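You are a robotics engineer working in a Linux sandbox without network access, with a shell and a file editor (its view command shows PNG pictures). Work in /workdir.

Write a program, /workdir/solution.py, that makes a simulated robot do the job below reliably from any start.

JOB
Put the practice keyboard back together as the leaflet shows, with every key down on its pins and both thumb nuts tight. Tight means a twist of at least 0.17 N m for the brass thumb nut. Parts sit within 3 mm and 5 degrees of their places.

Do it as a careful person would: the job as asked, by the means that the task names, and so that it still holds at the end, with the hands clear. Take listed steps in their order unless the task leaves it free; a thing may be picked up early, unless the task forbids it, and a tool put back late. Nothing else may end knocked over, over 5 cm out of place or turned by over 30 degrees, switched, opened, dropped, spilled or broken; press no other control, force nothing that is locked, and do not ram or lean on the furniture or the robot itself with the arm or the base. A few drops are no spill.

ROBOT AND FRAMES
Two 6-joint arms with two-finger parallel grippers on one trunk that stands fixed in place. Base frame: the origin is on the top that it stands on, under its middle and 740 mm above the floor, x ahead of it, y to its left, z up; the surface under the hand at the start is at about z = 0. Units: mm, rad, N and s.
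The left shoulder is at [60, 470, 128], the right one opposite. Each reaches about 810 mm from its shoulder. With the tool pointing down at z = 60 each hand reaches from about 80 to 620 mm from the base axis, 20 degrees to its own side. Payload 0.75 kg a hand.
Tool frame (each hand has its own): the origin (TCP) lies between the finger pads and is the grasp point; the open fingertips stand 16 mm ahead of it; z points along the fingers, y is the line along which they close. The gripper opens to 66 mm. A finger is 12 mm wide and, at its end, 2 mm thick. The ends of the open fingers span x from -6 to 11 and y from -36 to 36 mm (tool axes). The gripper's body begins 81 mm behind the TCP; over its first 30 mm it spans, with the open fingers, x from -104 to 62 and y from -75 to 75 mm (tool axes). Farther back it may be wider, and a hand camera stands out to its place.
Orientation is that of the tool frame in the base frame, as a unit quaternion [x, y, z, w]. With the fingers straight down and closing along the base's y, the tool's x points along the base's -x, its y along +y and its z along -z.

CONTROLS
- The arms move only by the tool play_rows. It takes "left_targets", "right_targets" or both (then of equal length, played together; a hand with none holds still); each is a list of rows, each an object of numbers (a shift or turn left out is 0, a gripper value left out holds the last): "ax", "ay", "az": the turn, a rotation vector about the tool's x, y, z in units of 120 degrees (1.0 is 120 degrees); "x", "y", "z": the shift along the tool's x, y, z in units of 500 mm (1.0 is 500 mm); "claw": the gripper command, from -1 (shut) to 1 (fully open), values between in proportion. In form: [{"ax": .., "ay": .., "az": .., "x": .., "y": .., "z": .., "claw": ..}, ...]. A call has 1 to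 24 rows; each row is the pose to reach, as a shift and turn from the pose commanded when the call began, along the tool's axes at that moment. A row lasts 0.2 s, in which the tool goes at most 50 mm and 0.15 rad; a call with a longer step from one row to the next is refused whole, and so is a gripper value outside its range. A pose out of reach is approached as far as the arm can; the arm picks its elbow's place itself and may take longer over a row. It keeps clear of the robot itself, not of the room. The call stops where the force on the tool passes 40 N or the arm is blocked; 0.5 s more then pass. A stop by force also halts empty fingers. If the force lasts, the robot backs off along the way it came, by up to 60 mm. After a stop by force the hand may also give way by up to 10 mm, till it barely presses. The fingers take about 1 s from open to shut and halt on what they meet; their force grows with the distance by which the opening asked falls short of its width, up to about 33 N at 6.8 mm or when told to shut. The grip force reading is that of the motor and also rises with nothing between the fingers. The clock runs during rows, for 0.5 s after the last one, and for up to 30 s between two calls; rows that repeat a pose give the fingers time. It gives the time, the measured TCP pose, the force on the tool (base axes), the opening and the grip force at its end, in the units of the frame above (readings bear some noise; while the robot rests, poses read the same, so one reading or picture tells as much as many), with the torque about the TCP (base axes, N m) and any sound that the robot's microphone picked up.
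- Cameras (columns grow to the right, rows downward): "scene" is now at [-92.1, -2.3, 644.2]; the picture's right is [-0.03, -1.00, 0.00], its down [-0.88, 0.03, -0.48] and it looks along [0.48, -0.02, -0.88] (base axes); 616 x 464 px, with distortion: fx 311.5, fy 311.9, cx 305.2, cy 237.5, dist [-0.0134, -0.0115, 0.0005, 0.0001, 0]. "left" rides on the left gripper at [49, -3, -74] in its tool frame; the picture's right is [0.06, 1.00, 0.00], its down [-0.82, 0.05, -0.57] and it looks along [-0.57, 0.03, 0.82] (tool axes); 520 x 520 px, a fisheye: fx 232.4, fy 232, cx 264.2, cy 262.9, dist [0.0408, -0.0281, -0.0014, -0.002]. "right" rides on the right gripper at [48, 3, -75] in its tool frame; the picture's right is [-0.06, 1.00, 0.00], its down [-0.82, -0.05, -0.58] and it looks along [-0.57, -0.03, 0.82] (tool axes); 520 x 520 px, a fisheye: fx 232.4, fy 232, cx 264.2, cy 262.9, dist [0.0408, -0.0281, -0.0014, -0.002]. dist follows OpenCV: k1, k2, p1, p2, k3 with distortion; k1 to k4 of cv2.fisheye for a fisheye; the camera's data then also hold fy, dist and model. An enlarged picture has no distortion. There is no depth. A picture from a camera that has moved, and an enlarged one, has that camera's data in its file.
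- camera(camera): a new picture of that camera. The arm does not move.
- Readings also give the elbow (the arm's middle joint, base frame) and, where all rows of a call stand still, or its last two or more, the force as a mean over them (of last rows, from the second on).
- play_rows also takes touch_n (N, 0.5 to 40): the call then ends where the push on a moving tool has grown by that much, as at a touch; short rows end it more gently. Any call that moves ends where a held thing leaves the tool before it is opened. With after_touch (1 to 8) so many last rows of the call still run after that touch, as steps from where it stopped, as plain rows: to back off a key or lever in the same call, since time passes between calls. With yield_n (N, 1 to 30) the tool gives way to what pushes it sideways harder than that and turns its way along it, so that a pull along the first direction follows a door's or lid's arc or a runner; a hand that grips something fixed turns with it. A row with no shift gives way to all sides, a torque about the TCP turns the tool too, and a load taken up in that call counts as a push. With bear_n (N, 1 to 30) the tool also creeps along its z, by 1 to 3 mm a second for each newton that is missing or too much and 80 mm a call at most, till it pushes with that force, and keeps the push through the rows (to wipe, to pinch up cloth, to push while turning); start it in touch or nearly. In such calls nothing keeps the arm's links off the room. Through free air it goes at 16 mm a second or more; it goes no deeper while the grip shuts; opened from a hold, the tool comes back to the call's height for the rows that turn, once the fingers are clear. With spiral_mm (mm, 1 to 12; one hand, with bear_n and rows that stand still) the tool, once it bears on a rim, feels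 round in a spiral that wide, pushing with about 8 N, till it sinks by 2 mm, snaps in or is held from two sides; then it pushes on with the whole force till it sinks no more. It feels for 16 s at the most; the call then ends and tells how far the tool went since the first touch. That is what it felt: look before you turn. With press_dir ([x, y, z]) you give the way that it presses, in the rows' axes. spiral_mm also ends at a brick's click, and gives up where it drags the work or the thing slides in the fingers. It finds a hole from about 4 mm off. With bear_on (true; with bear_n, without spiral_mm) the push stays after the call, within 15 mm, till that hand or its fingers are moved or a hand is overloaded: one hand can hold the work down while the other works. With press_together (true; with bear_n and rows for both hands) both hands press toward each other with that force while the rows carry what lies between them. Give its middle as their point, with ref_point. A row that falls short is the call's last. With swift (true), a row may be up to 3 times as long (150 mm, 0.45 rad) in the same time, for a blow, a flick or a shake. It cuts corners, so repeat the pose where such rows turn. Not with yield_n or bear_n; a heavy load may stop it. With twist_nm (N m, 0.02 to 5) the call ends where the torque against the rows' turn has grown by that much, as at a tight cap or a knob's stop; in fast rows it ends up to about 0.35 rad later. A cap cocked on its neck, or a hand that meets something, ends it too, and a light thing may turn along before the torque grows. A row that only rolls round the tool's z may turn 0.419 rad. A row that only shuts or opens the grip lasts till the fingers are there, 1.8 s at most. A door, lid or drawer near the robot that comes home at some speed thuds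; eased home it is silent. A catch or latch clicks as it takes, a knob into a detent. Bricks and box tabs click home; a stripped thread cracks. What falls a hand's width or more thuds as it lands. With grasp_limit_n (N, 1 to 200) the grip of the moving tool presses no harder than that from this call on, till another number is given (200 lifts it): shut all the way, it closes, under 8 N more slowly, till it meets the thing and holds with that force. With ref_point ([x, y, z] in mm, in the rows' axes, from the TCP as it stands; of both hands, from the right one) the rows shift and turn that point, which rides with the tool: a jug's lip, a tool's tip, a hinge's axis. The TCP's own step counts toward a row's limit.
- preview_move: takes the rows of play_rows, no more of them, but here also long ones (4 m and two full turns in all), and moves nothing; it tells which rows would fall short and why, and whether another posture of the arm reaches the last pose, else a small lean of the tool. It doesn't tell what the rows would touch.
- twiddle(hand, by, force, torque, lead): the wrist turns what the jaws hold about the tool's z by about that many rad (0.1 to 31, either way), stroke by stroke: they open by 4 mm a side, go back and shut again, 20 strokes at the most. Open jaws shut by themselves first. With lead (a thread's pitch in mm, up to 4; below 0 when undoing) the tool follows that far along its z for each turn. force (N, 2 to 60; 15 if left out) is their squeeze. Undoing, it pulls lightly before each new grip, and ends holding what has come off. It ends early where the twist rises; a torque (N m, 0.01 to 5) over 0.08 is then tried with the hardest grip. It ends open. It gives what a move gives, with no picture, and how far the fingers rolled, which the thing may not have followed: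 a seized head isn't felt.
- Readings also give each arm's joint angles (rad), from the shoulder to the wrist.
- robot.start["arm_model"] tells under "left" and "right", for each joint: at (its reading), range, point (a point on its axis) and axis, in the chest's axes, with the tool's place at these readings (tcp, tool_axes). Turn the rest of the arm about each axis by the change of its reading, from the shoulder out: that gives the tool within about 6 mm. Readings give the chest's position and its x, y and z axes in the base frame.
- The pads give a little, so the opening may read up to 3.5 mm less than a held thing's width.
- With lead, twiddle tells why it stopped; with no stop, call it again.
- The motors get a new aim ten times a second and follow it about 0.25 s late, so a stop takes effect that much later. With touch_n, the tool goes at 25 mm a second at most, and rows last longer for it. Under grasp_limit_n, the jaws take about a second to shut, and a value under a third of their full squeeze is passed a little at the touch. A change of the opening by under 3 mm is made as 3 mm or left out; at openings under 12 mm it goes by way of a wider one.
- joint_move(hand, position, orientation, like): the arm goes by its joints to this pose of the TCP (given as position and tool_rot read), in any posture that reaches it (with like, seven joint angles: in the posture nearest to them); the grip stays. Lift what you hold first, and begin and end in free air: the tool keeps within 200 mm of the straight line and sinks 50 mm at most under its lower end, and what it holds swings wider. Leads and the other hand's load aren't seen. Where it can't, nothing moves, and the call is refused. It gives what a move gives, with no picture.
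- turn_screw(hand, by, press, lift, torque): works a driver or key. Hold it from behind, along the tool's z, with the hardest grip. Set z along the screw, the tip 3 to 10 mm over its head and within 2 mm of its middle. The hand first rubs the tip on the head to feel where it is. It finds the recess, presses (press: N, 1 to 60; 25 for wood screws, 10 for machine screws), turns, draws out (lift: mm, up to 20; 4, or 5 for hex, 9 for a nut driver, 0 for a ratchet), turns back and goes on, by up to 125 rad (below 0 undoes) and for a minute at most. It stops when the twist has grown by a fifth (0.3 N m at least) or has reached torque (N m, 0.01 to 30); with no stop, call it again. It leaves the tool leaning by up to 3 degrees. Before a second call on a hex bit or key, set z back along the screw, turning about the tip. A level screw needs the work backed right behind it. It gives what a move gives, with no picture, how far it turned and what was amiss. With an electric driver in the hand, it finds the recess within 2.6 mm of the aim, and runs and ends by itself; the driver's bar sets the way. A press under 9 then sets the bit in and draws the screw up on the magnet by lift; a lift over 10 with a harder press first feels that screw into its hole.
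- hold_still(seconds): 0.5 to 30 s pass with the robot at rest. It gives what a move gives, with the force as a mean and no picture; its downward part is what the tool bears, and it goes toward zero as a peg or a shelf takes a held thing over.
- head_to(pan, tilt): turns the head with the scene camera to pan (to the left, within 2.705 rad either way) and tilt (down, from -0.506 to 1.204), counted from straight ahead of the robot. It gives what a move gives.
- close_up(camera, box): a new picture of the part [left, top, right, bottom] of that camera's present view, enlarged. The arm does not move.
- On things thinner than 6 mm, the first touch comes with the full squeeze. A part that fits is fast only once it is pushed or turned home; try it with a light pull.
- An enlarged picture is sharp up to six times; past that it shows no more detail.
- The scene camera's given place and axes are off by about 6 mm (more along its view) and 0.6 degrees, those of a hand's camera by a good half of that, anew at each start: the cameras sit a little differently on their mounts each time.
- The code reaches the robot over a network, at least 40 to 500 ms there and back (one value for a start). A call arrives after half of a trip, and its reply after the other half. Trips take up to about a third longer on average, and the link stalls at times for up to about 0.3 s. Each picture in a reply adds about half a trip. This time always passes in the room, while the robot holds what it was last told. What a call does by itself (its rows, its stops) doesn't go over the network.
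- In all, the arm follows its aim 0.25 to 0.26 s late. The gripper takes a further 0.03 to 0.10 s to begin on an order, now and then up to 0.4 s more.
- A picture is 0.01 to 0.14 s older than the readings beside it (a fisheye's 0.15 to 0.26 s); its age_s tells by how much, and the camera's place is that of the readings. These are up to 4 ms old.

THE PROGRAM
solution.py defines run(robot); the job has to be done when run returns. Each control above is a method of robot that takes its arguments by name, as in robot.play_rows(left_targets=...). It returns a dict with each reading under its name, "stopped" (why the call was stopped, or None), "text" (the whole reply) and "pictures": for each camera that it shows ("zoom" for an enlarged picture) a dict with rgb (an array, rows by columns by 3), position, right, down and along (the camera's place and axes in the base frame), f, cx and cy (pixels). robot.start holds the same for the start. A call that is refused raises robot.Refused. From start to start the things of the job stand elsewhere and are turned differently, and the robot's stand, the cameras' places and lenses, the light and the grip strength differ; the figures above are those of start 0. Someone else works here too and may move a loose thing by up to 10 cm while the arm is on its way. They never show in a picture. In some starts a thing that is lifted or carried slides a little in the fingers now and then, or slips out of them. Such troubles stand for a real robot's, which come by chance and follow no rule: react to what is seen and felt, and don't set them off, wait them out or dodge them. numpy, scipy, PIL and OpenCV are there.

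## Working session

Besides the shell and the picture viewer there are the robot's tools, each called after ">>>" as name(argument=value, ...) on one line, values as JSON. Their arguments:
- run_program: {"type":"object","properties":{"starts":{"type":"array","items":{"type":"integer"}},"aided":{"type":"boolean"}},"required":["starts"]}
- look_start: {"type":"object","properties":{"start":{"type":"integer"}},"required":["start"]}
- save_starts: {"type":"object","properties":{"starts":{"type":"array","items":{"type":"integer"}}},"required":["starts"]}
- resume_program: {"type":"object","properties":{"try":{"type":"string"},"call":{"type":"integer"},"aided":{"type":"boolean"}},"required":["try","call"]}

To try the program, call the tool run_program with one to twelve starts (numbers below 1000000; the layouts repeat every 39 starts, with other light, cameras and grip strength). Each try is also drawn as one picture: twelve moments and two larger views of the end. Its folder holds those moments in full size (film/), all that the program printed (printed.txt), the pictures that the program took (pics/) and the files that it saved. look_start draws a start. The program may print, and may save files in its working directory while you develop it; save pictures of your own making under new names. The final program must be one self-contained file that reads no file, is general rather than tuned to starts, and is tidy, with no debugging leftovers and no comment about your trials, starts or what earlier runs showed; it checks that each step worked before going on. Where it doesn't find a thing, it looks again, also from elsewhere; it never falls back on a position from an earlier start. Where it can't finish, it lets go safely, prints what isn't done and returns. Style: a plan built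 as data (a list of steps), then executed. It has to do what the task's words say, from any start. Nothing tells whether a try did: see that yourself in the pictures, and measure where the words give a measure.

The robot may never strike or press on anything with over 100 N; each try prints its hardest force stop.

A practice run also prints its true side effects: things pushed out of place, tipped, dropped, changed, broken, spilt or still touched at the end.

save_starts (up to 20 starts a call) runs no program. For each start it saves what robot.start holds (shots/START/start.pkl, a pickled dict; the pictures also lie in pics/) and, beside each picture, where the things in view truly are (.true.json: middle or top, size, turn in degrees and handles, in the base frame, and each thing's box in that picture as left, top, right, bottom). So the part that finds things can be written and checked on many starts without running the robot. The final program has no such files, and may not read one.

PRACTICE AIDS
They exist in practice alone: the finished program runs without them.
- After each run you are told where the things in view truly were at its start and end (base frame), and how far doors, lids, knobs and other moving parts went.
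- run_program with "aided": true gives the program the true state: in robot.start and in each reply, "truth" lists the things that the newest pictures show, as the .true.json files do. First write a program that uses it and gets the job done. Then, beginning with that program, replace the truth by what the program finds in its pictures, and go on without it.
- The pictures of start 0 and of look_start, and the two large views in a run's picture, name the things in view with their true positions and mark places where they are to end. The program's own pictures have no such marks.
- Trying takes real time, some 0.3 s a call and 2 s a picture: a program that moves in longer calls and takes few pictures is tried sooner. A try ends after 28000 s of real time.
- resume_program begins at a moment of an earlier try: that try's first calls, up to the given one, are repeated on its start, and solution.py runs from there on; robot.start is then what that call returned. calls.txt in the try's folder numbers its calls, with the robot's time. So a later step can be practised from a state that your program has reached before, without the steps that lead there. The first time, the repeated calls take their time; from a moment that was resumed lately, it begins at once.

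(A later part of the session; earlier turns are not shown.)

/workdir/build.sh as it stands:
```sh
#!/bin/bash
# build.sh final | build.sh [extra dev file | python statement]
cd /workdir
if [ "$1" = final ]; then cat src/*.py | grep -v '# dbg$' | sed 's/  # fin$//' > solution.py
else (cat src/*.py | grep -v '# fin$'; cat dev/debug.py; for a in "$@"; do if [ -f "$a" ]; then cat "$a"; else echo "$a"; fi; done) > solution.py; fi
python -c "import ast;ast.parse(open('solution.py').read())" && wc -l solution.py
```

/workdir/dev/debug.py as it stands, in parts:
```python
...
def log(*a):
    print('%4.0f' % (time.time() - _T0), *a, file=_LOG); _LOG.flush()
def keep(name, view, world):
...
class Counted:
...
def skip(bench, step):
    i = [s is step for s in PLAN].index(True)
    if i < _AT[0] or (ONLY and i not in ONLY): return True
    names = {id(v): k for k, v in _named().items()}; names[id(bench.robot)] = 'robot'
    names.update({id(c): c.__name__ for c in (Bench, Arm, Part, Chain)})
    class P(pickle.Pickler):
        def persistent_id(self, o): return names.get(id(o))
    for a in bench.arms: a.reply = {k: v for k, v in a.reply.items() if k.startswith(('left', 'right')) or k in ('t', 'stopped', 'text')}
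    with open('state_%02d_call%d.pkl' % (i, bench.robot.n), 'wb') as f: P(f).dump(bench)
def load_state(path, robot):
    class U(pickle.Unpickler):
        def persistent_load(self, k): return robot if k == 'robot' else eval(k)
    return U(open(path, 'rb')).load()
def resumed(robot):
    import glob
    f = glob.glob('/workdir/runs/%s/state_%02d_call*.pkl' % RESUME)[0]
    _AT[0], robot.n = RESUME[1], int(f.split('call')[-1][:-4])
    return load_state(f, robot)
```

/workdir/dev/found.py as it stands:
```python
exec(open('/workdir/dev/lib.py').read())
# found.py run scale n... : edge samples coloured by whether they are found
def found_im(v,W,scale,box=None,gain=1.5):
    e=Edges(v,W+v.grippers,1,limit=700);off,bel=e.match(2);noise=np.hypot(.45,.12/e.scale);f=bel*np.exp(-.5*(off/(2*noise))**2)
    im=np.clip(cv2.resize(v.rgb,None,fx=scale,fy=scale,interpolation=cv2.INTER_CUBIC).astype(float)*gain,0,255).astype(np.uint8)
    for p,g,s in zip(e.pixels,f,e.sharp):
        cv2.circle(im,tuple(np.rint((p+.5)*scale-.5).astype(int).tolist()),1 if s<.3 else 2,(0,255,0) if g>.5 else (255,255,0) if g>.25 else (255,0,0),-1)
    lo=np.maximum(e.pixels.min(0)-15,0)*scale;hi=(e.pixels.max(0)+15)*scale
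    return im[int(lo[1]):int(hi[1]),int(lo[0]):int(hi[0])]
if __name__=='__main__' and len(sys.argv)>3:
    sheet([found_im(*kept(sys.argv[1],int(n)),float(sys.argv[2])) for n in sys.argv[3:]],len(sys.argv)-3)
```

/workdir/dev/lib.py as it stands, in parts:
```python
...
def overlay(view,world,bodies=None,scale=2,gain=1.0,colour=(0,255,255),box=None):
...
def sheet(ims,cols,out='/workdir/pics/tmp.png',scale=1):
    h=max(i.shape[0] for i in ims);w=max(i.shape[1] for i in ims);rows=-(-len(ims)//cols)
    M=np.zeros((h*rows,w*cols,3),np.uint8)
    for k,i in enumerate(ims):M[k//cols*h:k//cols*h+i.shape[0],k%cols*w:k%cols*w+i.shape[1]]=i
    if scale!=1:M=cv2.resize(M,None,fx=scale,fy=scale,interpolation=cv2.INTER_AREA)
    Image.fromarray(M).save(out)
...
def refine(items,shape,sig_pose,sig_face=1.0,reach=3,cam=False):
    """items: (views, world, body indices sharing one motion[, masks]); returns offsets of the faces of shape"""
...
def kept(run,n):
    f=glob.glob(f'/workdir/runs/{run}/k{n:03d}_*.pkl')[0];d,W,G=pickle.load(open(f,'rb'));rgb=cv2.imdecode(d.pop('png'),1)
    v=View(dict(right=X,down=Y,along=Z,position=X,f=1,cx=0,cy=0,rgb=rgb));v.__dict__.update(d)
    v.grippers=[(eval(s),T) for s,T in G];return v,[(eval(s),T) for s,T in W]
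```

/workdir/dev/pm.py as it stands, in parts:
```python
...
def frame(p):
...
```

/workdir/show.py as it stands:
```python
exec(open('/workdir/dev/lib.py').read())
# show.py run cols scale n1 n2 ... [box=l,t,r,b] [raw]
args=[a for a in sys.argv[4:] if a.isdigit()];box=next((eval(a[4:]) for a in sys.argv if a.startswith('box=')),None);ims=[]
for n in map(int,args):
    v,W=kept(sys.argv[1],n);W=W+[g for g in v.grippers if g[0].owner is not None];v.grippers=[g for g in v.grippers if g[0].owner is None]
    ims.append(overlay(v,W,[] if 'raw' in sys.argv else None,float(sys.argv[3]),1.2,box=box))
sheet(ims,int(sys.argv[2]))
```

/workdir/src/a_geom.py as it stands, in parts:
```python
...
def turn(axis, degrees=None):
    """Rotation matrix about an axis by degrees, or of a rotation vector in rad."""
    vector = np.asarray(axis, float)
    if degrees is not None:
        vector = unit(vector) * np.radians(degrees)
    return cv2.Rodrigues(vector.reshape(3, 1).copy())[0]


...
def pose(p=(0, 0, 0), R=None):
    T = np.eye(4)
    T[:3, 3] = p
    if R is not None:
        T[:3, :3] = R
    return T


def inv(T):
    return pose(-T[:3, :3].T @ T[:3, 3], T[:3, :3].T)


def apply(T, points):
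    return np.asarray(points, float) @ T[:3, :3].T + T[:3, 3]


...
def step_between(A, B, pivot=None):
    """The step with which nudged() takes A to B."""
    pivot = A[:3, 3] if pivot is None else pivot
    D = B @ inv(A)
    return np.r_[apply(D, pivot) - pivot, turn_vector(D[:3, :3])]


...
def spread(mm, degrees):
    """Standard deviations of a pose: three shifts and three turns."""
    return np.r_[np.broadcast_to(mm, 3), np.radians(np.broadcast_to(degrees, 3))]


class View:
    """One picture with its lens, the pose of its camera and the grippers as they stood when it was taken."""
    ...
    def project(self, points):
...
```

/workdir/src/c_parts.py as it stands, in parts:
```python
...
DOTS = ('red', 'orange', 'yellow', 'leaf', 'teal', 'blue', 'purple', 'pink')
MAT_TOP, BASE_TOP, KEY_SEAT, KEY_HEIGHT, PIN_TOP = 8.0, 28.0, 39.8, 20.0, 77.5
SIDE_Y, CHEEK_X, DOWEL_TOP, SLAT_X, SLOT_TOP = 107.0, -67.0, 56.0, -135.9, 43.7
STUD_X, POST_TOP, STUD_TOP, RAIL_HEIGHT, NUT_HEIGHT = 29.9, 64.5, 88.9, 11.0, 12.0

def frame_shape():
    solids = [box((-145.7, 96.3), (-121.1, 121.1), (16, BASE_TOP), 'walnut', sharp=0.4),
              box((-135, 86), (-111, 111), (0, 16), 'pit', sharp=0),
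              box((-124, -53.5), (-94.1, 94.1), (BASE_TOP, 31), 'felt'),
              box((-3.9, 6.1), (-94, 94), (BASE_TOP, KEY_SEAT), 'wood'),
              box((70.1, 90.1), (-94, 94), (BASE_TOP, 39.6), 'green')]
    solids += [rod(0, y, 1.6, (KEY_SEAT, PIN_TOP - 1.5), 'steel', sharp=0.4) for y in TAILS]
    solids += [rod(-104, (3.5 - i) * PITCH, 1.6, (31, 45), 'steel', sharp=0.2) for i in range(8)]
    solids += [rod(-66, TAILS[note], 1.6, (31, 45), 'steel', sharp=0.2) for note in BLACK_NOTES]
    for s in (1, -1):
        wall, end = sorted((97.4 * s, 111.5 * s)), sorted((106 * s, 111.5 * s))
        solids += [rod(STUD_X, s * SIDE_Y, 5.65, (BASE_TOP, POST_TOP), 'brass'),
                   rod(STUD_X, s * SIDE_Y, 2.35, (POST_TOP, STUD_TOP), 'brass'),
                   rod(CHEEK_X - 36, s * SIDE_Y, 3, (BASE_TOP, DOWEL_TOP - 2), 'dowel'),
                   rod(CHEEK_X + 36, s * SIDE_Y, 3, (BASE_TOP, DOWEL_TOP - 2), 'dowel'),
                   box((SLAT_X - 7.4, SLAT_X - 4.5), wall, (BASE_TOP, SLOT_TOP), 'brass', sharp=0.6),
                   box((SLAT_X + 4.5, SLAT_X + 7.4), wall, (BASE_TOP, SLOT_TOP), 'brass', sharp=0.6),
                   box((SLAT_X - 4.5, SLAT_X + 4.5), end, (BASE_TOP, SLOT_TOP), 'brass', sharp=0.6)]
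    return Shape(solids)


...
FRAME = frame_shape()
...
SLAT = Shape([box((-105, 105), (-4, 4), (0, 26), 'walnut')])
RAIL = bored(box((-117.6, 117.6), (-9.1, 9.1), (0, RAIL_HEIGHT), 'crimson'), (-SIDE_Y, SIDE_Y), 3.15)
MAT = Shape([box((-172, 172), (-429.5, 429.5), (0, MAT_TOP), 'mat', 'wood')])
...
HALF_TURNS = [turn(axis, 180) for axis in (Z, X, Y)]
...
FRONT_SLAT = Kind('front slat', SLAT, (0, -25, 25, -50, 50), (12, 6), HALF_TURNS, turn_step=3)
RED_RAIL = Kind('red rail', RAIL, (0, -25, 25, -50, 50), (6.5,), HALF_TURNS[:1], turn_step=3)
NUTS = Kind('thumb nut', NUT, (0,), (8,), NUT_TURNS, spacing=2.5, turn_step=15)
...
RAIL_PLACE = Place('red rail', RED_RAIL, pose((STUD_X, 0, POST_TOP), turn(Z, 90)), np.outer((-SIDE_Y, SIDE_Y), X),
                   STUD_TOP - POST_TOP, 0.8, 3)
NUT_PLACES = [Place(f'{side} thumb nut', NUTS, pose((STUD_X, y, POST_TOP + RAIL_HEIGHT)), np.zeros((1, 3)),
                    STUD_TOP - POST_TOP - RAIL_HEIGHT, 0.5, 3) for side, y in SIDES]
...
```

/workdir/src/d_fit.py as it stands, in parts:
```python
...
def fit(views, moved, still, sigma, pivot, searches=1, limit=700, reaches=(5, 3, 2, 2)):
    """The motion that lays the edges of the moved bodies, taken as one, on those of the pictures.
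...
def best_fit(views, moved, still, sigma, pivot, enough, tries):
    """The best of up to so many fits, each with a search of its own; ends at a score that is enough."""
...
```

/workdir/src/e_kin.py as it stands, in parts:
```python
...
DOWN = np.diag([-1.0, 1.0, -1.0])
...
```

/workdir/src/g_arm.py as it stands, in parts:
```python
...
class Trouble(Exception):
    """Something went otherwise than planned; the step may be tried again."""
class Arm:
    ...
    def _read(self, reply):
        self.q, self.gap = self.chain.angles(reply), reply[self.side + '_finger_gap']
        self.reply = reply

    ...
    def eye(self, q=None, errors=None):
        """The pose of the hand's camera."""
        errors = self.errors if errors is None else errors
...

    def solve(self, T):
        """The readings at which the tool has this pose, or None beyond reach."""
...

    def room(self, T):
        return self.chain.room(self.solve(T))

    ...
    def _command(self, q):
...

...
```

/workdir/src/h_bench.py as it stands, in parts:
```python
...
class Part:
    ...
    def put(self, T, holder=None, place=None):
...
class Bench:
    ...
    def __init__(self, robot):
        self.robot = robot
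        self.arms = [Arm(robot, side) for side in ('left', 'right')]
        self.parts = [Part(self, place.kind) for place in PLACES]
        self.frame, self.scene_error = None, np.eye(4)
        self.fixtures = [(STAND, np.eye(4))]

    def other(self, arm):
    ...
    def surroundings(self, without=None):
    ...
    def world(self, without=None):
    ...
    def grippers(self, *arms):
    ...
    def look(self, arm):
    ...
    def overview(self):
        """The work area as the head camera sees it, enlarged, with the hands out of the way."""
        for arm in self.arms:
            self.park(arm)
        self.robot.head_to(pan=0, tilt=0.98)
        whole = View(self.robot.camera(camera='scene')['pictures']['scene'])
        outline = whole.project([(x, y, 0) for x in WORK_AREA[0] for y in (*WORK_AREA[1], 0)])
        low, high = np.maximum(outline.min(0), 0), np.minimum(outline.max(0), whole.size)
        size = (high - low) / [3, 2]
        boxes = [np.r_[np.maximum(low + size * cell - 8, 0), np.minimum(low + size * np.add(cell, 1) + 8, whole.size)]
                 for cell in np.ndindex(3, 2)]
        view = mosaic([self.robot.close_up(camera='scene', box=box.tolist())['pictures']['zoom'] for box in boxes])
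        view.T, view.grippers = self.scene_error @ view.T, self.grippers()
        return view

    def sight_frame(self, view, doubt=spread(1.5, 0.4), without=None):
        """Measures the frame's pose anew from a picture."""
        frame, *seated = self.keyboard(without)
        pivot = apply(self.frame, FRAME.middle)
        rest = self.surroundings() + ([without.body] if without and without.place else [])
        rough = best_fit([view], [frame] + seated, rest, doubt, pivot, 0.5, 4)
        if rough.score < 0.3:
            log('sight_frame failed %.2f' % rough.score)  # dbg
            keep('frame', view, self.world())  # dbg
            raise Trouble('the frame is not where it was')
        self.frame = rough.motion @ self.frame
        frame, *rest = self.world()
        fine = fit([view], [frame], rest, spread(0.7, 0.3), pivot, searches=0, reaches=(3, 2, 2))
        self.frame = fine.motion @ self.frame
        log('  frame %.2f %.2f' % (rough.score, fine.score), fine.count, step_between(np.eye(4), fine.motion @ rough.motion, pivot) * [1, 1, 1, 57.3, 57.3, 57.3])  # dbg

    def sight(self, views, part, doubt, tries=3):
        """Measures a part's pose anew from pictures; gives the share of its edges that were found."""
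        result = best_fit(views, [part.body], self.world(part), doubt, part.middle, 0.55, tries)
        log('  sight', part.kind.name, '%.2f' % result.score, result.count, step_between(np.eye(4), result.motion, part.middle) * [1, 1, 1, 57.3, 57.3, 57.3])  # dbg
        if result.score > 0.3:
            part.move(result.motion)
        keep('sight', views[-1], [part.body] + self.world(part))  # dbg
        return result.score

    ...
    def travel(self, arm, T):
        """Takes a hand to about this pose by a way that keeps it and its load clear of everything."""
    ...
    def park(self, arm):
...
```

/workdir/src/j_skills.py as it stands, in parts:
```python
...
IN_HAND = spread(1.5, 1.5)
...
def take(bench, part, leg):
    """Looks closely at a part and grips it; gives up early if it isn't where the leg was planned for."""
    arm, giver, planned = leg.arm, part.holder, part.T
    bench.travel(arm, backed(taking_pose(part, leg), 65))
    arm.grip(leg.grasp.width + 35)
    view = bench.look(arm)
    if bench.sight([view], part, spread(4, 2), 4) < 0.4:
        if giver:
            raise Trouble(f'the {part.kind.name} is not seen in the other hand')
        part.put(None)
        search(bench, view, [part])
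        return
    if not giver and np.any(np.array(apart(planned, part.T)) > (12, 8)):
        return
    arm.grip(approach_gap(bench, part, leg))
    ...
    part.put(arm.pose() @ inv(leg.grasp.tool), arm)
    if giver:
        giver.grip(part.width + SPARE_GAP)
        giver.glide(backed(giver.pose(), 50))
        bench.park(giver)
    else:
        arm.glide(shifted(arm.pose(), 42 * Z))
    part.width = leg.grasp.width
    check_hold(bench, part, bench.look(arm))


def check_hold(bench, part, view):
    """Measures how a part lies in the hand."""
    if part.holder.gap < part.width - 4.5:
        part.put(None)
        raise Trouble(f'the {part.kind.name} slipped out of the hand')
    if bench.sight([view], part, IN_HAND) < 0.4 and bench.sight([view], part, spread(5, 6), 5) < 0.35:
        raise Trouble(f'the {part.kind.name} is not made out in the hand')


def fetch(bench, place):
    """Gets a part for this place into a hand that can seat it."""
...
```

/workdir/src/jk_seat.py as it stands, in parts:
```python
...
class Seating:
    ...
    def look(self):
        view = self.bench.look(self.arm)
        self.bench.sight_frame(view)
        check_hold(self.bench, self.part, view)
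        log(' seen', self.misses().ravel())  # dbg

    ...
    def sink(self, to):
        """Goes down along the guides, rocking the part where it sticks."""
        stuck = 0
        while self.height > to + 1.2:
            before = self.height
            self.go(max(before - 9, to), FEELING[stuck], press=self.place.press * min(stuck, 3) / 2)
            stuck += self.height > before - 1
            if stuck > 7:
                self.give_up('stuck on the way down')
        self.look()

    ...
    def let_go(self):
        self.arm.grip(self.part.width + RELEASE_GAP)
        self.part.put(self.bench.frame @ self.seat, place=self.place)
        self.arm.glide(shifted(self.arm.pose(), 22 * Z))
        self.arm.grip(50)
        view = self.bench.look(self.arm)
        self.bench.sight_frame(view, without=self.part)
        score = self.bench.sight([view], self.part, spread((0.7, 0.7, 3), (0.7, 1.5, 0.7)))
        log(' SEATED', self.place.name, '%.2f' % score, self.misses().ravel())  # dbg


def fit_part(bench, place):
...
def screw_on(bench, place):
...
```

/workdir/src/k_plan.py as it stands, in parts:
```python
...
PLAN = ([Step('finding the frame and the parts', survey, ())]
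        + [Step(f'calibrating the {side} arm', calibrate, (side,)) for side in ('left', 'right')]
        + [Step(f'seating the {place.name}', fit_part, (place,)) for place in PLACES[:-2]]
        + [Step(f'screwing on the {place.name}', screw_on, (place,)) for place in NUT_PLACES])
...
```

```bash
cd /workdir; python - <<'E'
s=open('src/h_bench.py').read()
a=s.index("    def sight_frame(");b=s.index("    def sight(self")
s=s[:a]+'''    def _register(self, view, doubt, without):
        """The motion that lays the keyboard on a picture of it, or None if it isn't made out there."""
        pivot, keyboard = apply(self.frame, FRAME.middle), self.keyboard(without)
        rest = self.surroundings() + ([without.body] if without and without.place else [])
        rough = best_fit([view], keyboard, rest, doubt, pivot, 0.5, 4)
        if rough.score < 0.3:
            log('register failed %.2f' % rough.score)  # dbg
            keep('frame', view, self.world())  # dbg
            return None
        frame, *seated = ((shape, rough.motion @ T) for shape, T in keyboard)
        fine = fit([view], [frame], seated + rest, spread(0.7, 0.3), pivot, searches=0, reaches=(3, 2, 2))
        log('  frame %.2f %.2f' % (rough.score, fine.score), fine.count, step_between(np.eye(4), fine.motion @ rough.motion, pivot) * [1, 1, 1, 57.3, 57.3, 57.3])  # dbg
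        return fine.motion @ rough.motion

    def sight_frame(self, view, without=None):
        """Measures the frame's pose anew from a picture."""
        motion = self._register(view, spread(1.5, 0.4), without)
        if motion is None:
            raise Trouble('the frame is not where it was')
        self.frame = motion @ self.frame

    def glance(self, without=None):
        """A list with the head camera's enlarged view of the keyboard, set right by the frame; empty if that fails."""
        outline = self.head.project(apply(self.frame, np.vstack([FRAME.corners, FRAME.corners + 25 * Z])))
        box = np.r_[np.maximum(outline.min(0) - 3, 0), np.minimum(outline.max(0) + 3, self.head.size)]
        view = View(self.robot.close_up(camera='scene', box=box.tolist())['pictures']['zoom'])
        view.T, view.grippers = self.scene_error @ view.T, self.grippers()
        motion = self._register(view, spread(1.5, 0.4), without)
        if motion is None:
            return []
        view.T = inv(motion) @ view.T
        return [view]

'''+s[b:]
s=s.replace("""        whole = View(self.robot.camera(camera='scene')['pictures']['scene'])
""","""        self.head = whole = View(self.robot.camera(camera='scene')['pictures']['scene'])
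""")
s=s.replace("self.frame, self.scene_error = None, np.eye(4)","self.frame, self.head, self.scene_error = None, None, np.eye(4)")
s=s.replace("        keep('sight', views[-1], [part.body] + self.world(part))  # dbg","        for view in views:  # dbg\n            keep('sight', view, [part.body] + self.world(part))  # dbg")
s=s.replace("if result.score > 0.3:\n            part.move","if result.score > 0.33:\n            part.move")
open('src/h_bench.py','w').write(s)
s=open('src/j_skills.py').read()
s=s.replace("check_hold(bench, part, bench.look(arm))","check_hold(bench, part, [bench.look(arm)])").replace("def check_hold(bench, part, view):","def check_hold(bench, part, views):")
s=s.replace("if bench.sight([view], part, IN_HAND) < 0.4 and bench.sight([view], part, spread(5, 6), 5) < 0.35:","if bench.sight(views, part, IN_HAND) < 0.4 and bench.sight(views, part, spread(5, 6), 5) < 0.35:")
s=s.replace("bench.sight([view], part, spread(4, 2), 4)","bench.sight([view], part, spread(4, 2) if giver else spread((4, 4, 1.5), (1, 1, 2)), 4)")
open('src/j_skills.py','w').write(s)
s=open('src/jk_seat.py').read()
s=s.replace("""        check_hold(self.bench, self.part, view)
""","""        check_hold(self.bench, self.part, [view] + (self.bench.glance() if len(self.part.kind.alike) > 1 else []))
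""")
s=s.replace("score = self.bench.sight([view], self.part,","score = self.bench.sight([view] + self.bench.glance(self.part), self.part,")
open('src/jk_seat.py','w').write(s)
s=open('dev/debug.py').read()
s=s.replace("    return load_state(f, robot)","""    bench = load_state(f, robot)
    if getattr(bench, 'head', None) is None: bench.head = View(robot._r.camera(camera='scene')['pictures']['scene']); robot.n += 1
    return bench""")
open('dev/debug.py','w').write(s)
E
cat > dev/x8.py <<'E'
RESUME=('020_start35',3)
def show_under(bench,part):
    robot=bench.robot;arm=part.holder;bench.park(bench.other(arm));s=arm.chain.sign
    for R,p in ((turn(Z,-90*s)@turn(Y,-90)@DOWN,(150,0,380)),(turn(Z,-110*s)@turn(Y,-100)@DOWN,(100,0,380))):
        q=arm.solve(pose(p,R))
        if arm.chain.room(q)<0: log('no',p);continue
        for roll in (0,1.57):
            q[5]=roll;bench.travel(arm,arm.pose(q))
            c=bench.head.project(part.middle);h=50 if part.kind.round else 130
            v=View(robot.close_up(camera='scene',box=np.clip(np.r_[c-h,c+h],0,[616,464]*2).tolist())['pictures']['zoom']);v.T=bench.scene_error@v.T
            keep('x',v,[part.body])
def run(robot):
    robot=Counted(robot);bench=resumed(robot)
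    show_under(bench,fetch(bench,RAIL_PLACE))
    for k in range(2):
        try:
            fit_part(bench,RAIL_PLACE);break
        except Trouble as t: log('TROUBLE',t)
    else: return
    skip(bench,PLAN[20])
    show_under(bench,fetch(bench,NUT_PLACES[0]))
    screw_on(bench,NUT_PLACES[0])
E
./build.sh dev/x8.py
```

```text
1827 solution.py
```

>>> resume_program(try="020_start35", call=54, aided=true)

```text
start 35: the program ran to its end; ended at 295 s after 96 calls; force stops 0; side effects: kb rail is still touched; picture: runs/022_start35/film.png
truly, at the start (base frame, mm): red-dot piano key middle [431.0, 242.0, 22.0], turned 180.0 degrees; orange-dot piano key middle [485.0, -282.0, 22.0], turned 0.0 degrees; yellow-dot piano key middle [327.0, -282.0, 22.0], turned 0.0 degrees; green-dot piano key middle [480.0, 242.0, 22.0], turned 180.0 degrees; teal-dot piano key middle [336.0, 242.0, 22.0], turned 180.0 degrees; blue-dot piano key middle [379.0, -282.0, 22.0], turned 0.0 degrees; purple-dot piano key middle [392.0, 242.0, 22.0], turned 180.0 degrees; pink-dot piano key middle [433.0, -282.0, 22.0], turned 0.0 degrees; black piano key middle [290.0, 217.0, 24.0], turned 180.0 degrees; black piano key middle [247.0, 217.0, 24.0], turned 180.0 degrees; black piano key middle [204.0, 217.0, 24.0], turned 180.0 degrees; black piano key middle [282.0, -257.0, 24.0], turned 0.0 degrees; black piano key middle [237.0, -257.0, 24.0], turned 0.0 degrees; cheek block middle [425.0, 388.0, 25.0], turned -90.0 degrees; cheek block middle [425.0, -428.0, 25.0], turned -90.0 degrees; front slat middle [97.0, -78.0, 13.0], turned -89.0 degrees
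truly, at the end (base frame, mm): red-dot piano key middle [431.0, 242.0, 22.0], turned 180.0 degrees; orange-dot piano key middle [485.0, -282.0, 22.0], turned 0.0 degrees; yellow-dot piano key middle [327.0, -282.0, 22.0], turned 0.0 degrees; green-dot piano key middle [480.0, 242.0, 22.0], turned 180.0 degrees; teal-dot piano key middle [336.0, 242.0, 22.0], turned 180.0 degrees; blue-dot piano key middle [379.0, -282.0, 22.0], turned 0.0 degrees; purple-dot piano key middle [392.0, 242.0, 22.0], turned 180.0 degrees; pink-dot piano key middle [433.0, -282.0, 22.0], turned 0.0 degrees; black piano key middle [290.0, 217.0, 24.0], turned 180.0 degrees; black piano key middle [247.0, 217.0, 24.0], turned 180.0 degrees; black piano key middle [204.0, 217.0, 24.0], turned 180.0 degrees; black piano key middle [282.0, -257.0, 24.0], turned 0.0 degrees; black piano key middle [237.0, -257.0, 24.0], turned 0.0 degrees; cheek block middle [425.0, 388.0, 25.0], turned -90.0 degrees; cheek block middle [425.0, -428.0, 25.0], turned -90.0 degrees; front slat middle [97.0, -78.0, 13.0], turned -89.0 degrees
```

```bash
cd /workdir; cut -c1-170 runs/022_start35/log.txt | grep -v 'glide\|travel' | paste -sd'\n' | sed 's/^ *//' | awk '/\[k[0-9]+\]/{printf " %s",$2;next}{printf "\n%s",$0}' | head -90
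```

```text
4 route red rail 1.6 [('right', array([0., 0., 6.]), array([-0.3,  0. , -1. ]), 0)]
9   grip right 53.2 53.0 0.1 None
10   sight red rail 0.61 144 [-1.65  0.96 -0.31 -0.14 -0.02  0.33] [k001]
11   grip right 36.2 35.9 0.0 None
16   sight red rail 0.13 173 [-6.02 -0.01 -0.27  0.01 -0.25 -0.35] [k002]
19 route red rail 1.6 [('right', array([0., 0., 6.]), array([-0.3,  0. , -1. ]), 0)]
21   grip right 53.2 53.0 0.0 None
22   sight red rail 0.14 145 [-10.19   0.28   1.18  -0.05   0.    -0.52] [k003]
25 found red rail 0.54 [208. -58.  15.] [-0.    0.02  1.  ] [k004]
25 route red rail 2.9 [('right', array([0., 0., 6.]), array([-0.3,  0. , -1. ]), 0)]
30   grip right 53.2 53.0 0.2 None
31   sight red rail 0.66 123 [-0.96  0.84 -0.47 -0.22  0.    0.03] [k005]
32   grip right 24.2 23.9 0.1 None
37   sight red rail 0.74 125 [-0.19  0.07 -0.81  0.3   0.05 -0.03] [k006]
45   grip right 0 16.9 33.5 None
51   sight red rail 0.55 117 [-0.02  0.25 -0.69  0.46  0.04  0.03] [k007]
51 route red rail 0.0 [('right', array([0., 0., 7.]), array([-0.3,  0. , -1. ]), 0)] [k008] [k009] [k010] [k011]
76 route red rail 0.0 [('right', array([0., 0., 7.]), array([-0.3,  0. , -1. ]), 0)]
89   frame 0.58 0.57 700 [ 0.1   0.15 -0.25 -0.21 -0.03 -0.02]
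90   frame 0.64 0.65 700 [ 0.06 -0.1   0.09  0.13  0.2  -0.04]
90   sight red rail 0.67 351 [-0.32 -0.36  1.77 -0.99  0.9   0.04] [k012] [k013]
90  seen [-1.36  1.64 54.2  -2.18  1.64 54.32]
92  at 37.4 [ 0.35  0.52 36.61 -0.06  0.52 37.69]
94  at 31.4 [ 0.82 -0.96 29.95  0.62 -0.97 28.4 ]
95   frame 0.72 0.71 700 [0.09 0.   0.92 0.06 0.26 0.02]
97   frame 0.71 0.70 700 [-0.59 -0.07  0.02  0.04 -0.05 -0.1 ]
97   sight red rail 0.65 342 [-0.05 -0.41  0.18  0.1   1.94  0.07] [k014] [k015]
97  seen [ 0.4  -1.33 29.36 -0.06 -1.34 28.02]
99  at 28.4 [ 0.68  0.55 29.5  -0.06  0.55 28.65]
100  at 26.4 [-0.67 -0.62 27.31 -0.48 -0.62 27.98]
102  at 35.4 [-0.81  0.21 38.04 -0.51  0.21 38.7 ]
104  at 31.4 [ 0.2  -0.88 27.91  0.35 -0.88 28.34]
106  at 28.4 [-1.17  0.3  27.89 -1.05  0.3  28.39]
107  at 26.4 [ 0.16 -0.03 27.88 -0.21 -0.03 28.82]
110  at 19.9 [ 0.05 -0.38 21.41  0.17 -0.38 21.65]
111   frame 0.63 0.63 700 [ 0.08 -0.32 -0.26  0.02  0.15  0.03]
112   frame 0.64 0.66 700 [-0.64  0.28  0.17  0.07 -0.11 -0.07]
112   sight red rail 0.63 338 [ 0.06 -0.35 -0.21  0.07  0.33  0.05] [k016] [k017]
112  seen [-0.09 -0.41 21.52 -0.03 -0.41 21.94]
117  at 20.4 [-1.52 -0.46 18.6  -1.47 -0.46 17.95]
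118   frame 0.63 0.63 691 [ 0.03  0.36  0.23  0.09  0.02 -0.04]
120   frame 0.70 0.69 700 [-0.47 -0.13 -0.31 -0.04 -0.21 -0.08]
121   sight red rail 0.47 334 [ 0.27  0.24  0.49 -0.09 -1.81 -0.11] [k018] [k019]
121  seen [-1.26 -0.5  19.25 -0.93 -0.5  17.89]
126  at 10.2 [-1.17  0.88 11.94 -0.5   0.88 11.68]
128  at 2.9 [0.35 0.65 4.36 0.38 0.65 5.22]
131  at 0.0 [0.44 0.73 1.26 0.7  0.73 1.8 ]
136  at 0.0 [-0.06 -0.24  1.57  0.14 -0.24  1.36]
141  at 0.0 [-0.34 -0.52  1.26  0.07 -0.52  1.57]
147  at 0.0 [-0.18 -0.32  1.36  0.05 -0.32  1.18]
152  at 0.0 [-0.21 -0.41  1.45  0.03 -0.41  1.33]
158  at 0.0 [-0.21 -0.46  1.33  0.1  -0.46  1.43]
163  at 0.0 [-0.39 -0.58  1.55 -0.13 -0.58  1.02]
169  at 0.0 [-0.42 -0.74  1.37 -0.06 -0.74  1.47]
174  at 0.0 [-0.39 -0.8   1.64 -0.3  -0.8   0.99]
181  at 35.4 [-0.81 -1.14 36.47 -1.12 -1.14 35.6 ]
181 TROUBLE the red rail stuck on the way down
181 route red rail 0.0 [('right', array([-1.,  0.,  4.]), array([-0.3,  0. , -1. ]), 0)]
184   frame 0.62 0.63 700 [ 0.05 -0.17  0.6  -0.44 -0.62  0.09]
185   frame 0.67 0.67 700 [-0.55  0.02 -0.88  0.4   0.37 -0.18]
185   sight red rail 0.56 342 [-0.31 -0.15  1.   -0.52  0.49  0.05] [k020] [k021]
185  seen [-1.12 -2.45 43.15 -2.13 -2.45 41.73]
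187  at 37.4 [ 0.85 -1.02 39.22  1.63 -1.03 39.18]
189  at 31.4 [-0.39 -0.45 29.6   0.36 -0.45 29.75]
190   frame 0.71 0.70 700 [-0.27  0.01 -0.78  0.3   0.5  -0.06]
191   frame 0.71 0.72 700 [-0.23  0.01 -0.15  0.04 -0.17 -0.15]
192   sight red rail 0.64 341 [-0.02  0.3  -1.22  0.5   0.6   0.06] [k022] [k023]
192  seen [-0.39  0.21 29.27 -0.11  0.21 30.16]
194  at 28.4 [-1.05  0.08 29.39 -1.25  0.08 29.55]
195  at 26.4 [-1.44 -0.29 27.09 -1.66 -0.29 26.54]
197  at 35.4 [-0.98 -0.78 34.   -1.12 -0.78 33.06]
199  at 31.4 [-0.59 -0.95 33.41 -1.1  -0.96 32.77]
200  at 28.4 [-0.17 -0.34 26.9   0.16 -0.34 27.  ]
202  at 26.4 [-0.07 -0.58 26.58  0.2  -0.58 26.22]
206  at 19.9 [ 0.42  0.24 23.77  0.85  0.24 24.13]
212  at 22.6 [-1.03 -0.69 22.58 -1.89 -0.7  21.26]
213   frame 0.63 0.62 700 [ 0.07 -0.13 -0.06  0.05  0.06 -0.06]
215   frame 0.66 0.64 700 [-0.66  0.24  0.28  0.08 -0.06  0.02]
215   sight red rail 0.65 343 [-0.01 -0.23  0.05  1.02  0.05 -0.17] [k024] [k025]
215  seen [-1.36 -0.6  20.93 -1.83 -0.62 23.24]
223  at 21.7 [-1.34 -0.56 15.67 -1.51 -0.56 14.33]
224   frame 0.64 0.64 699 [ 0.09 -0.03  0.03  0.07 -0.01  0.07]
227   frame 0.72 0.72 700 [-0.61  0.14  0.07 -0.01 -0.04 -0.09]
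227   sight red rail 0.54 341 [ 0.26  0.11  0.39 -0.11 -1.79 -0.01] [k026] [k027]
227  seen [-1.17 -0.45 16.39 -0.99 -0.46 14.32]
233  at 7.4 [ 0.68  1.58  9.77  0.09  1.58 10.64]
237  at 1.6 [-1.07  0.52  1.38 -1.19  0.51  1.95]
242  at 0.0 [-1.21  0.43  1.52 -1.14  0.43  2.  ]
247  at 0.0 [-0.6   1.04  1.19 -0.63  1.04  2.24]
```

```bash
cd /workdir; python show.py 022_start35 3 1 8 9 10 11 13 19 raw
```

```text
(no output)
```

View /workdir/pics/tmp.png

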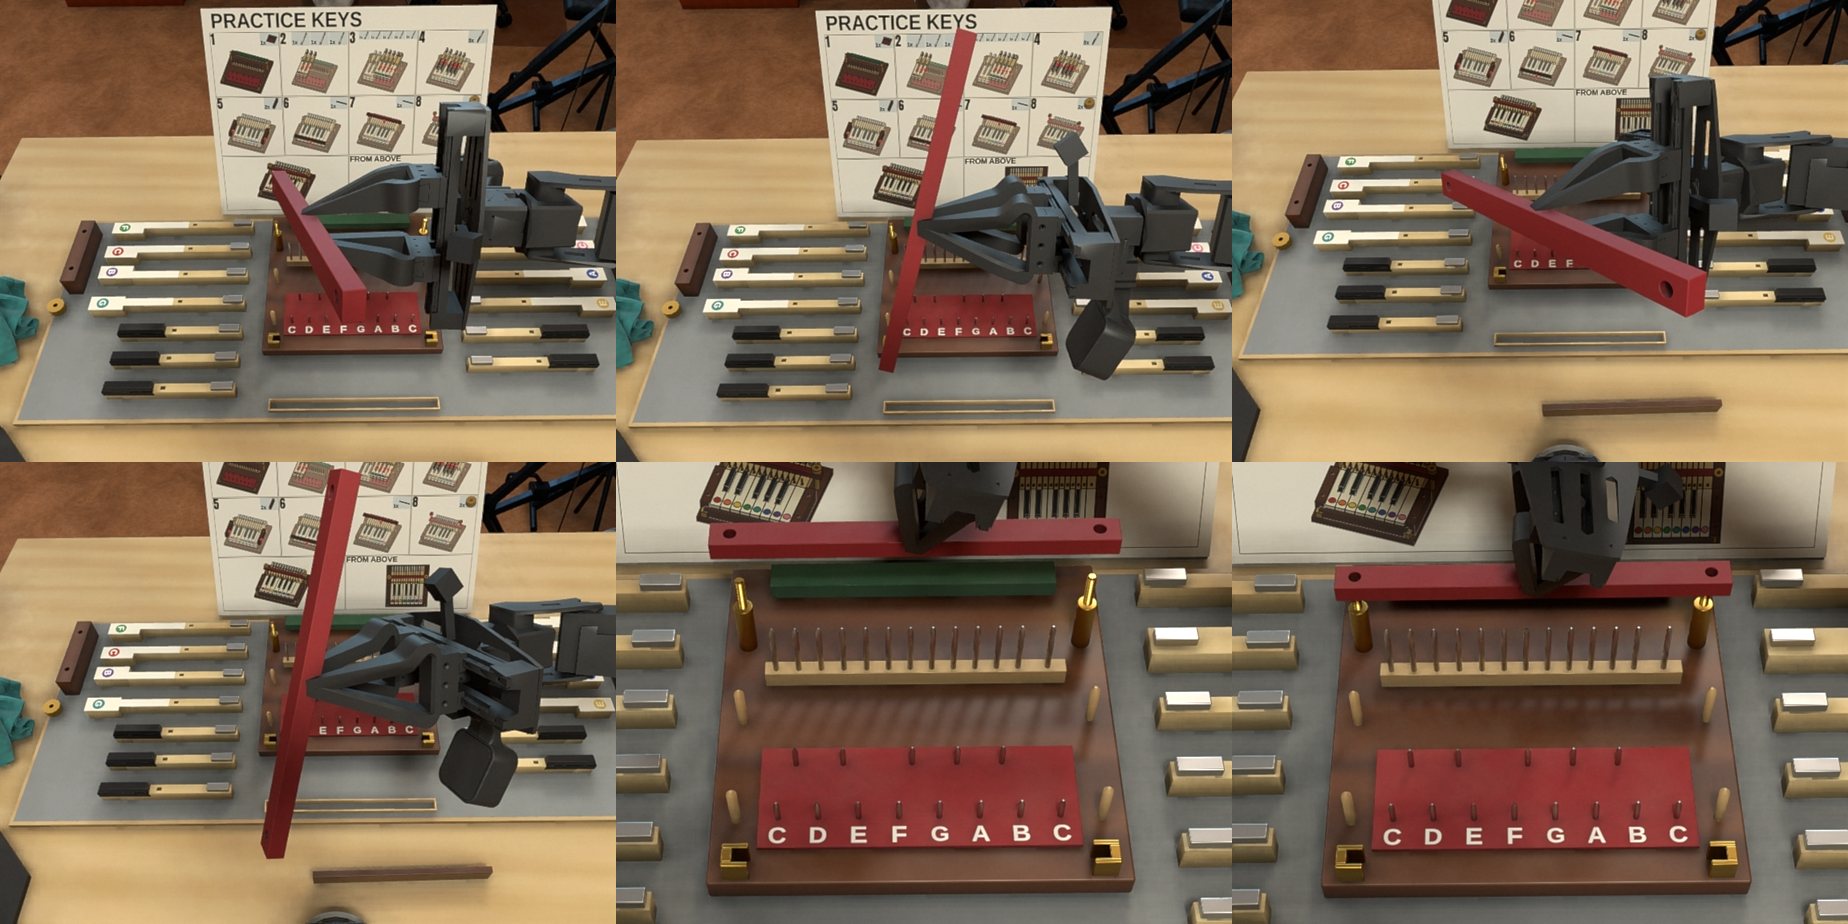

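```bash
cd /workdir; cat > /tmp/e.py <<'E'
exec(open('/workdir/dev/found.py').read())
items=[];fr=[]
for n in range(12,28,2):
    (v,W),(g,_)=kept('022_start35',n),kept('022_start35',n+1)
    items.append(([v,g],W,[0]));fr.append(([v,g],W[1:2]+W[:1]+W[2:],[0]))
for n in (9,11):
    v,W=kept('022_start35',n);r=best_fit([v],W,[],spread(3,2),W[0][1][:3,3],.9,3);print(r.score);items.append(([v],[(RAIL,r.motion@W[0][1])],[0]))
refine(items,RAIL,spread(2,2),sig_face=2)
import io,contextlib
b=io.StringIO()
with contextlib.redirect_stdout(b): refine(fr,FRAME,spread(2,2))
print('\n'.join(l for l in b.getvalue().split('\n') if 'steel' not in l))
v,W=kept('022_start35',15)
sheet([overlay(v,W,[0,1],3,1.3,box=b) for b in ((80,70,220,210),(400,70,540,210))]+[overlay(v,W,[],3,1.3,box=b) for b in ((80,70,220,210),(400,70,540,210))],4)
E
python /tmp/e.py
```

```text
0.558920257292721
0.7223221699174677
0 crimson [-118.16  118.47   -8.95    9.03   -0.38   11.06] d [ 0.56  0.87 -0.15 -0.07  0.38  0.06] sd [0.53 0.54 0.56 0.56 0.52 0.52]
1 pit rod x -106.40 y -0.17 r 3.41 z 11.00 11.53 d [ 0.6  -0.17  0.26  0.    0.51] sd [0.55 0.58 0.1  2.   0.54]
2 pit rod x -107.13 y 0.07 r 3.30 z -0.02 -0.06 d [-0.13  0.07  0.15  0.   -0.06] sd [1.74 1.88 1.81 2.   1.12]
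3 pit rod x 106.84 y -0.20 r 3.48 z 11.00 11.47 d [-0.16 -0.2   0.33  0.    0.45] sd [0.61 1.33 0.11 2.   1.36]
4 pit rod x 106.67 y -0.02 r 3.41 z -0.02 0.02 d [-0.33 -0.02  0.26  0.    0.02] sd [1.39 1.9  1.67 2.   1.07]
0 walnut [-145.31   96.37 -121.56  121.61   12.89   26.9 ] d [-0.39  0.07  0.46  0.51  3.11 -1.1 ] sd [0.15 0.2  0.14 0.14 0.17 0.16]
1 pit [-135.   86. -111.  111.    0.   16.] d [0. 0. 0. 0. 0. 0.] sd [1. 1. 1. 1. 1. 1.]
2 felt [-123.97  -53.94  -93.83   94.45   27.12   30.84] d [-0.03 -0.44 -0.27  0.35  0.88 -0.16] sd [0.15 0.15 0.14 0.14 0.15 0.14]
3 wood [ -4.05   6.06 -93.8   93.87  28.    39.1 ] d [ 0.15 -0.04 -0.2  -0.13  0.   -0.7 ] sd [0.15 0.15 0.17 0.19 1.   0.14]
4 green [ 69.77  90.5  -93.74  93.87  26.86  39.02] d [ 0.33  0.4  -0.26 -0.13  1.14 -0.58] sd [0.16 0.17 0.19 0.22 0.2  0.19]
31 brass rod x 29.41 y 106.68 r 5.65 z 27.86 64.18 d [-0.49 -0.32 -0.    0.14 -0.32] sd [0.54 0.17 0.05 0.64 0.6 ]
32 brass rod x 29.11 y 106.92 r 2.93 z 63.44 89.26 d [-0.79 -0.08  0.58  1.06  0.36] sd [0.6  0.22 0.14 0.71 0.66]
33 dowel rod x -102.96 y 106.71 r 3.11 z 28.00 54.31 d [ 0.04 -0.29  0.11  0.    0.31] sd [0.26 0.18 0.09 1.   0.39]
34 dowel rod x -31.10 y 106.71 r 3.29 z 28.00 53.87 d [-0.1  -0.29  0.29  0.   -0.13] sd [0.63 0.22 0.11 1.   0.79]
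35 brass [-143.54 -139.84   97.06  111.69   28.09   43.59] d [ 0.24  0.56  0.34  0.19 -0.09 -0.11] sd [0.18 0.2  0.17 0.18 0.25 0.23]
36 brass [-131.57 -128.23   97.08  111.57   28.65   43.3 ] d [ 0.17  0.27  0.32  0.07 -0.65 -0.4 ] sd [0.2  0.19 0.16 0.21 0.28 0.23]
37 brass [-140.21 -132.21  105.62  112.02   28.     43.11] d [-0.19 -0.81  0.38  0.52  0.   -0.59] sd [0.8  0.73 0.19 0.19 1.   0.41]
38 brass rod x 29.62 y -106.63 r 5.68 z 27.67 64.52 d [-0.28  0.37  0.03  0.33  0.02] sd [0.54 0.19 0.05 0.63 0.59]
39 brass rod x 29.95 y -106.84 r 2.76 z 64.45 88.96 d [0.05 0.16 0.41 0.05 0.06] sd [0.59 0.21 0.09 0.68 0.65]
40 dowel rod x -102.80 y -106.84 r 3.13 z 28.00 54.10 d [0.2  0.16 0.13 0.   0.1 ] sd [0.56 0.25 0.1  1.   0.83]
41 dowel rod x -31.11 y -107.16 r 2.63 z 28.00 53.94 d [-0.11 -0.16 -0.37  0.   -0.06] sd [0.63 0.27 0.14 1.   0.79]
42 brass [-143.45 -139.65 -111.47  -96.73   28.31   43.58] d [ 0.15  0.75 -0.03  0.67 -0.31 -0.12] sd [0.37 0.39 0.21 0.2  0.63 0.61]
43 brass [-131.49 -127.88 -111.79  -97.36   28.69   43.35] d [ 0.09  0.62  0.29  0.04 -0.69 -0.35] sd [0.39 0.4  0.26 0.19 0.67 0.62]
44 brass [-140.4  -132.22 -111.82 -105.89   28.     43.25] d [ 0.   -0.82  0.32  0.11  0.   -0.45] sd [1.   0.73 0.26 0.24 1.   0.89]
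```

View /workdir/pics/tmp.png

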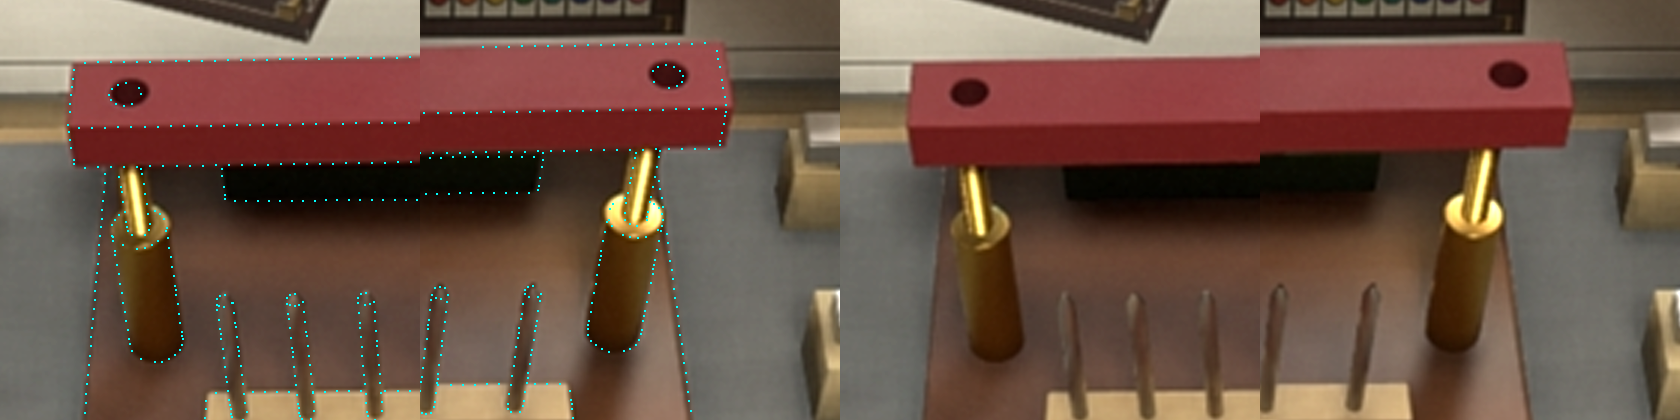

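```bash
cd /workdir; python - <<'E'
s=open('src/c_parts.py').read()
s=s.replace("8.0, 28.0, 39.8, 20.0, 77.5","8.0, 27.3, 39.8, 20.0, 77.5").replace("= 107.0, -67.0, 56.0, -135.9, 43.7","= 106.8, -67.0, 56.0, -135.8, 43.5")
s=s.replace("29.9, 64.5, 88.9, 11.0, 12.0","29.7, 64.5, 89.0, 11.8, 12.0")
s=s.replace("box((-145.7, 96.3), (-121.1, 121.1), (16, BASE_TOP)","box((-145.4, 96.3), (-121.5, 121.5), (13.3, BASE_TOP)").replace("(-111, 111), (0, 16)","(-111, 111), (0, 13.3)")
s=s.replace("(-94, 94), (BASE_TOP, KEY_SEAT), 'wood')","(-94, 94), (BASE_TOP, KEY_SEAT - 0.4), 'wood')").replace("(BASE_TOP, 39.6), 'green'","(BASE_TOP, 39.3), 'green'")
s=s.replace("2.35, (POST_TOP","2.75, (POST_TOP")
s=s.replace("box((-117.6, 117.6), (-9.1, 9.1), (0, RAIL_HEIGHT), 'crimson'), (-SIDE_Y, SIDE_Y), 3.15)","box((-118.2, 118.2), (-9, 9), (0, RAIL_HEIGHT), 'crimson'), (-SIDE_Y, SIDE_Y), 3.4)")
s=s.replace("(6.5,), HALF_TURNS[:1]","(8,), HALF_TURNS")
open('src/c_parts.py','w').write(s)
s=open('src/jk_seat.py').read()
s=s.replace("""        while self.height > to + 1.2:
""","""        while self.height > to + (2.5 if stuck > 1 else 1.2):
""")
open('src/jk_seat.py','w').write(s)
s=open('dev/x8.py').read()
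s=s.replace("    show_under(bench,fetch(bench,RAIL_PLACE))\n","")
open('dev/x8.py','w').write(s)
E
cat > lg <<'E'
#!/bin/bash
# lg run [grep -v pattern]: compact log
cut -c1-${W:-170} /workdir/runs/$1/log.txt | grep -v "${2:-glide\|travel\|  frame \|grip }" | sed 's/^ *//;s/  */ /g' | awk '/^[0-9]+ \[k[0-9]+\]/{printf " %s",$2;next}{printf "\n%s",$0}'; echo
E
chmod +x lg; ./build.sh dev/x8.py
```

```text
1826 solution.py
```

>>> resume_program(try="020_start35", call=54, aided=true)

```text
start 35: the program crashed; ended at 232 s after 58 calls; force stops 0; side effects: none; picture: runs/023_start35/film.png
truly, at the start (base frame, mm): red-dot piano key middle [431.0, 242.0, 22.0], turned 180.0 degrees; orange-dot piano key middle [485.0, -282.0, 22.0], turned 0.0 degrees; yellow-dot piano key middle [327.0, -282.0, 22.0], turned 0.0 degrees; green-dot piano key middle [480.0, 242.0, 22.0], turned 180.0 degrees; teal-dot piano key middle [336.0, 242.0, 22.0], turned 180.0 degrees; blue-dot piano key middle [379.0, -282.0, 22.0], turned 0.0 degrees; purple-dot piano key middle [392.0, 242.0, 22.0], turned 180.0 degrees; pink-dot piano key middle [433.0, -282.0, 22.0], turned 0.0 degrees; black piano key middle [290.0, 217.0, 24.0], turned 180.0 degrees; black piano key middle [247.0, 217.0, 24.0], turned 180.0 degrees; black piano key middle [204.0, 217.0, 24.0], turned 180.0 degrees; black piano key middle [282.0, -257.0, 24.0], turned 0.0 degrees; black piano key middle [237.0, -257.0, 24.0], turned 0.0 degrees; cheek block middle [425.0, 388.0, 25.0], turned -90.0 degrees; cheek block middle [425.0, -428.0, 25.0], turned -90.0 degrees; front slat middle [97.0, -78.0, 13.0], turned -89.0 degrees
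truly, at the end (base frame, mm): red-dot piano key middle [431.0, 242.0, 22.0], turned 180.0 degrees; orange-dot piano key middle [485.0, -282.0, 22.0], turned 0.0 degrees; yellow-dot piano key middle [327.0, -282.0, 22.0], turned 0.0 degrees; green-dot piano key middle [480.0, 242.0, 22.0], turned 180.0 degrees; teal-dot piano key middle [336.0, 242.0, 22.0], turned 180.0 degrees; blue-dot piano key middle [379.0, -282.0, 22.0], turned 0.0 degrees; purple-dot piano key middle [392.0, 242.0, 22.0], turned 180.0 degrees; pink-dot piano key middle [433.0, -282.0, 22.0], turned 0.0 degrees; black piano key middle [290.0, 217.0, 24.0], turned 180.0 degrees; black piano key middle [247.0, 217.0, 24.0], turned 180.0 degrees; black piano key middle [204.0, 217.0, 24.0], turned 180.0 degrees; black piano key middle [282.0, -257.0, 24.0], turned 0.0 degrees; black piano key middle [237.0, -257.0, 24.0], turned 0.0 degrees; cheek block middle [425.0, 388.0, 25.0], turned -90.0 degrees; cheek block middle [425.0, -428.0, 25.0], turned -90.0 degrees; front slat middle [97.0, -78.0, 13.0], turned -89.0 degrees
Traceback (most recent call last):
  File "solution.py", line 1824, in run
    skip(bench,PLAN[20])
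    ~~~~^^^^^^^^^^^^^^^^
  File "solution.py", line 1794, in skip
    with open('state_%02d_call%d.pkl' % (i, bench.robot.n), 'wb') as f: P(f).dump(bench)
                                                                        ~~~~~~~~~^^^^^^^
_pickle.PicklingError: Can't pickle <class '<run_path>.View'>: import of module '<run_path>' failed
```

```bash
cd /workdir; tail -3 runs/023_start35/calls.txt | cut -c1-150; ./lg 023_start35 | tail -12; python - <<'E'
s=open('dev/debug.py').read()
s=s.replace("(Bench, Arm, Part, Chain)","(Bench, Arm, Part, Chain, View)")
s=s.replace("    with open('state_%02d","    if bench.head is not None: bench.head.rgb = bench.head.log = None\n    with open('state_%02d")
open('dev/debug.py','w').write(s)
s=open('dev/x8.py').read()
a=s.index("    for k in range(2):");b=s.index("    skip(bench")
s=s[:a]+"""    for arm in bench.arms: arm._read(robot.start);arm.aim=arm._command(arm.q)
    next(p for p in bench.parts if p.kind is RED_RAIL).put(bench.frame@RAIL_PLACE.pose,place=RAIL_PLACE);robot.n=113
"""+s[b:]
open('dev/x8.py','w').write(s)
E
./build.sh dev/x8.py
```

```text
110 231.2 s play_rows
111 231.4 s camera
112 231.8 s close_up
86 at 31.5 [ 0.57 0.29 31.35 0.97 0.29 31.69]
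88 at 28.5 [ 0.1 -0.18 31.36 0.36 -0.18 31.19]
90 at 26.5 [ 0.22 0.2 29.45 0.86 0.2 29.56]
92 at 20.0 [ 0.11 0.6 19.47 -0.42 0.6 20.1 ]
96 sight red rail 0.72 342 [-0.1 0.17 -0.41 -0.31 1.84 0.04] [k012] [k013]
96 seen [-0.26 0.59 19.4 -0.32 0.59 19.37]
104 at 10.4 [ 0.97 1.16 10.16 -0.51 1.15 9.64]
111 at 1.2 [-0.6 0.13 0.72 -0.19 0.13 0.62]
115 sight red rail 0.64 319 [ 0.29 -0.09 0.04 0.49 -1.65 -0.17] [k014] [k015]
115 seen [-0.36 0.31 1.07 0.13 0.31 1.44]
124 sight red rail 0.66 344 [-0.52 -0.05 0.6 -0.18 -1.25 -0.12] [k016] [k017]
124 SEATED red rail 0.66 [-0.62 -0.06 0.96 -0.17 -0.06 0.24]
1824 solution.py
```

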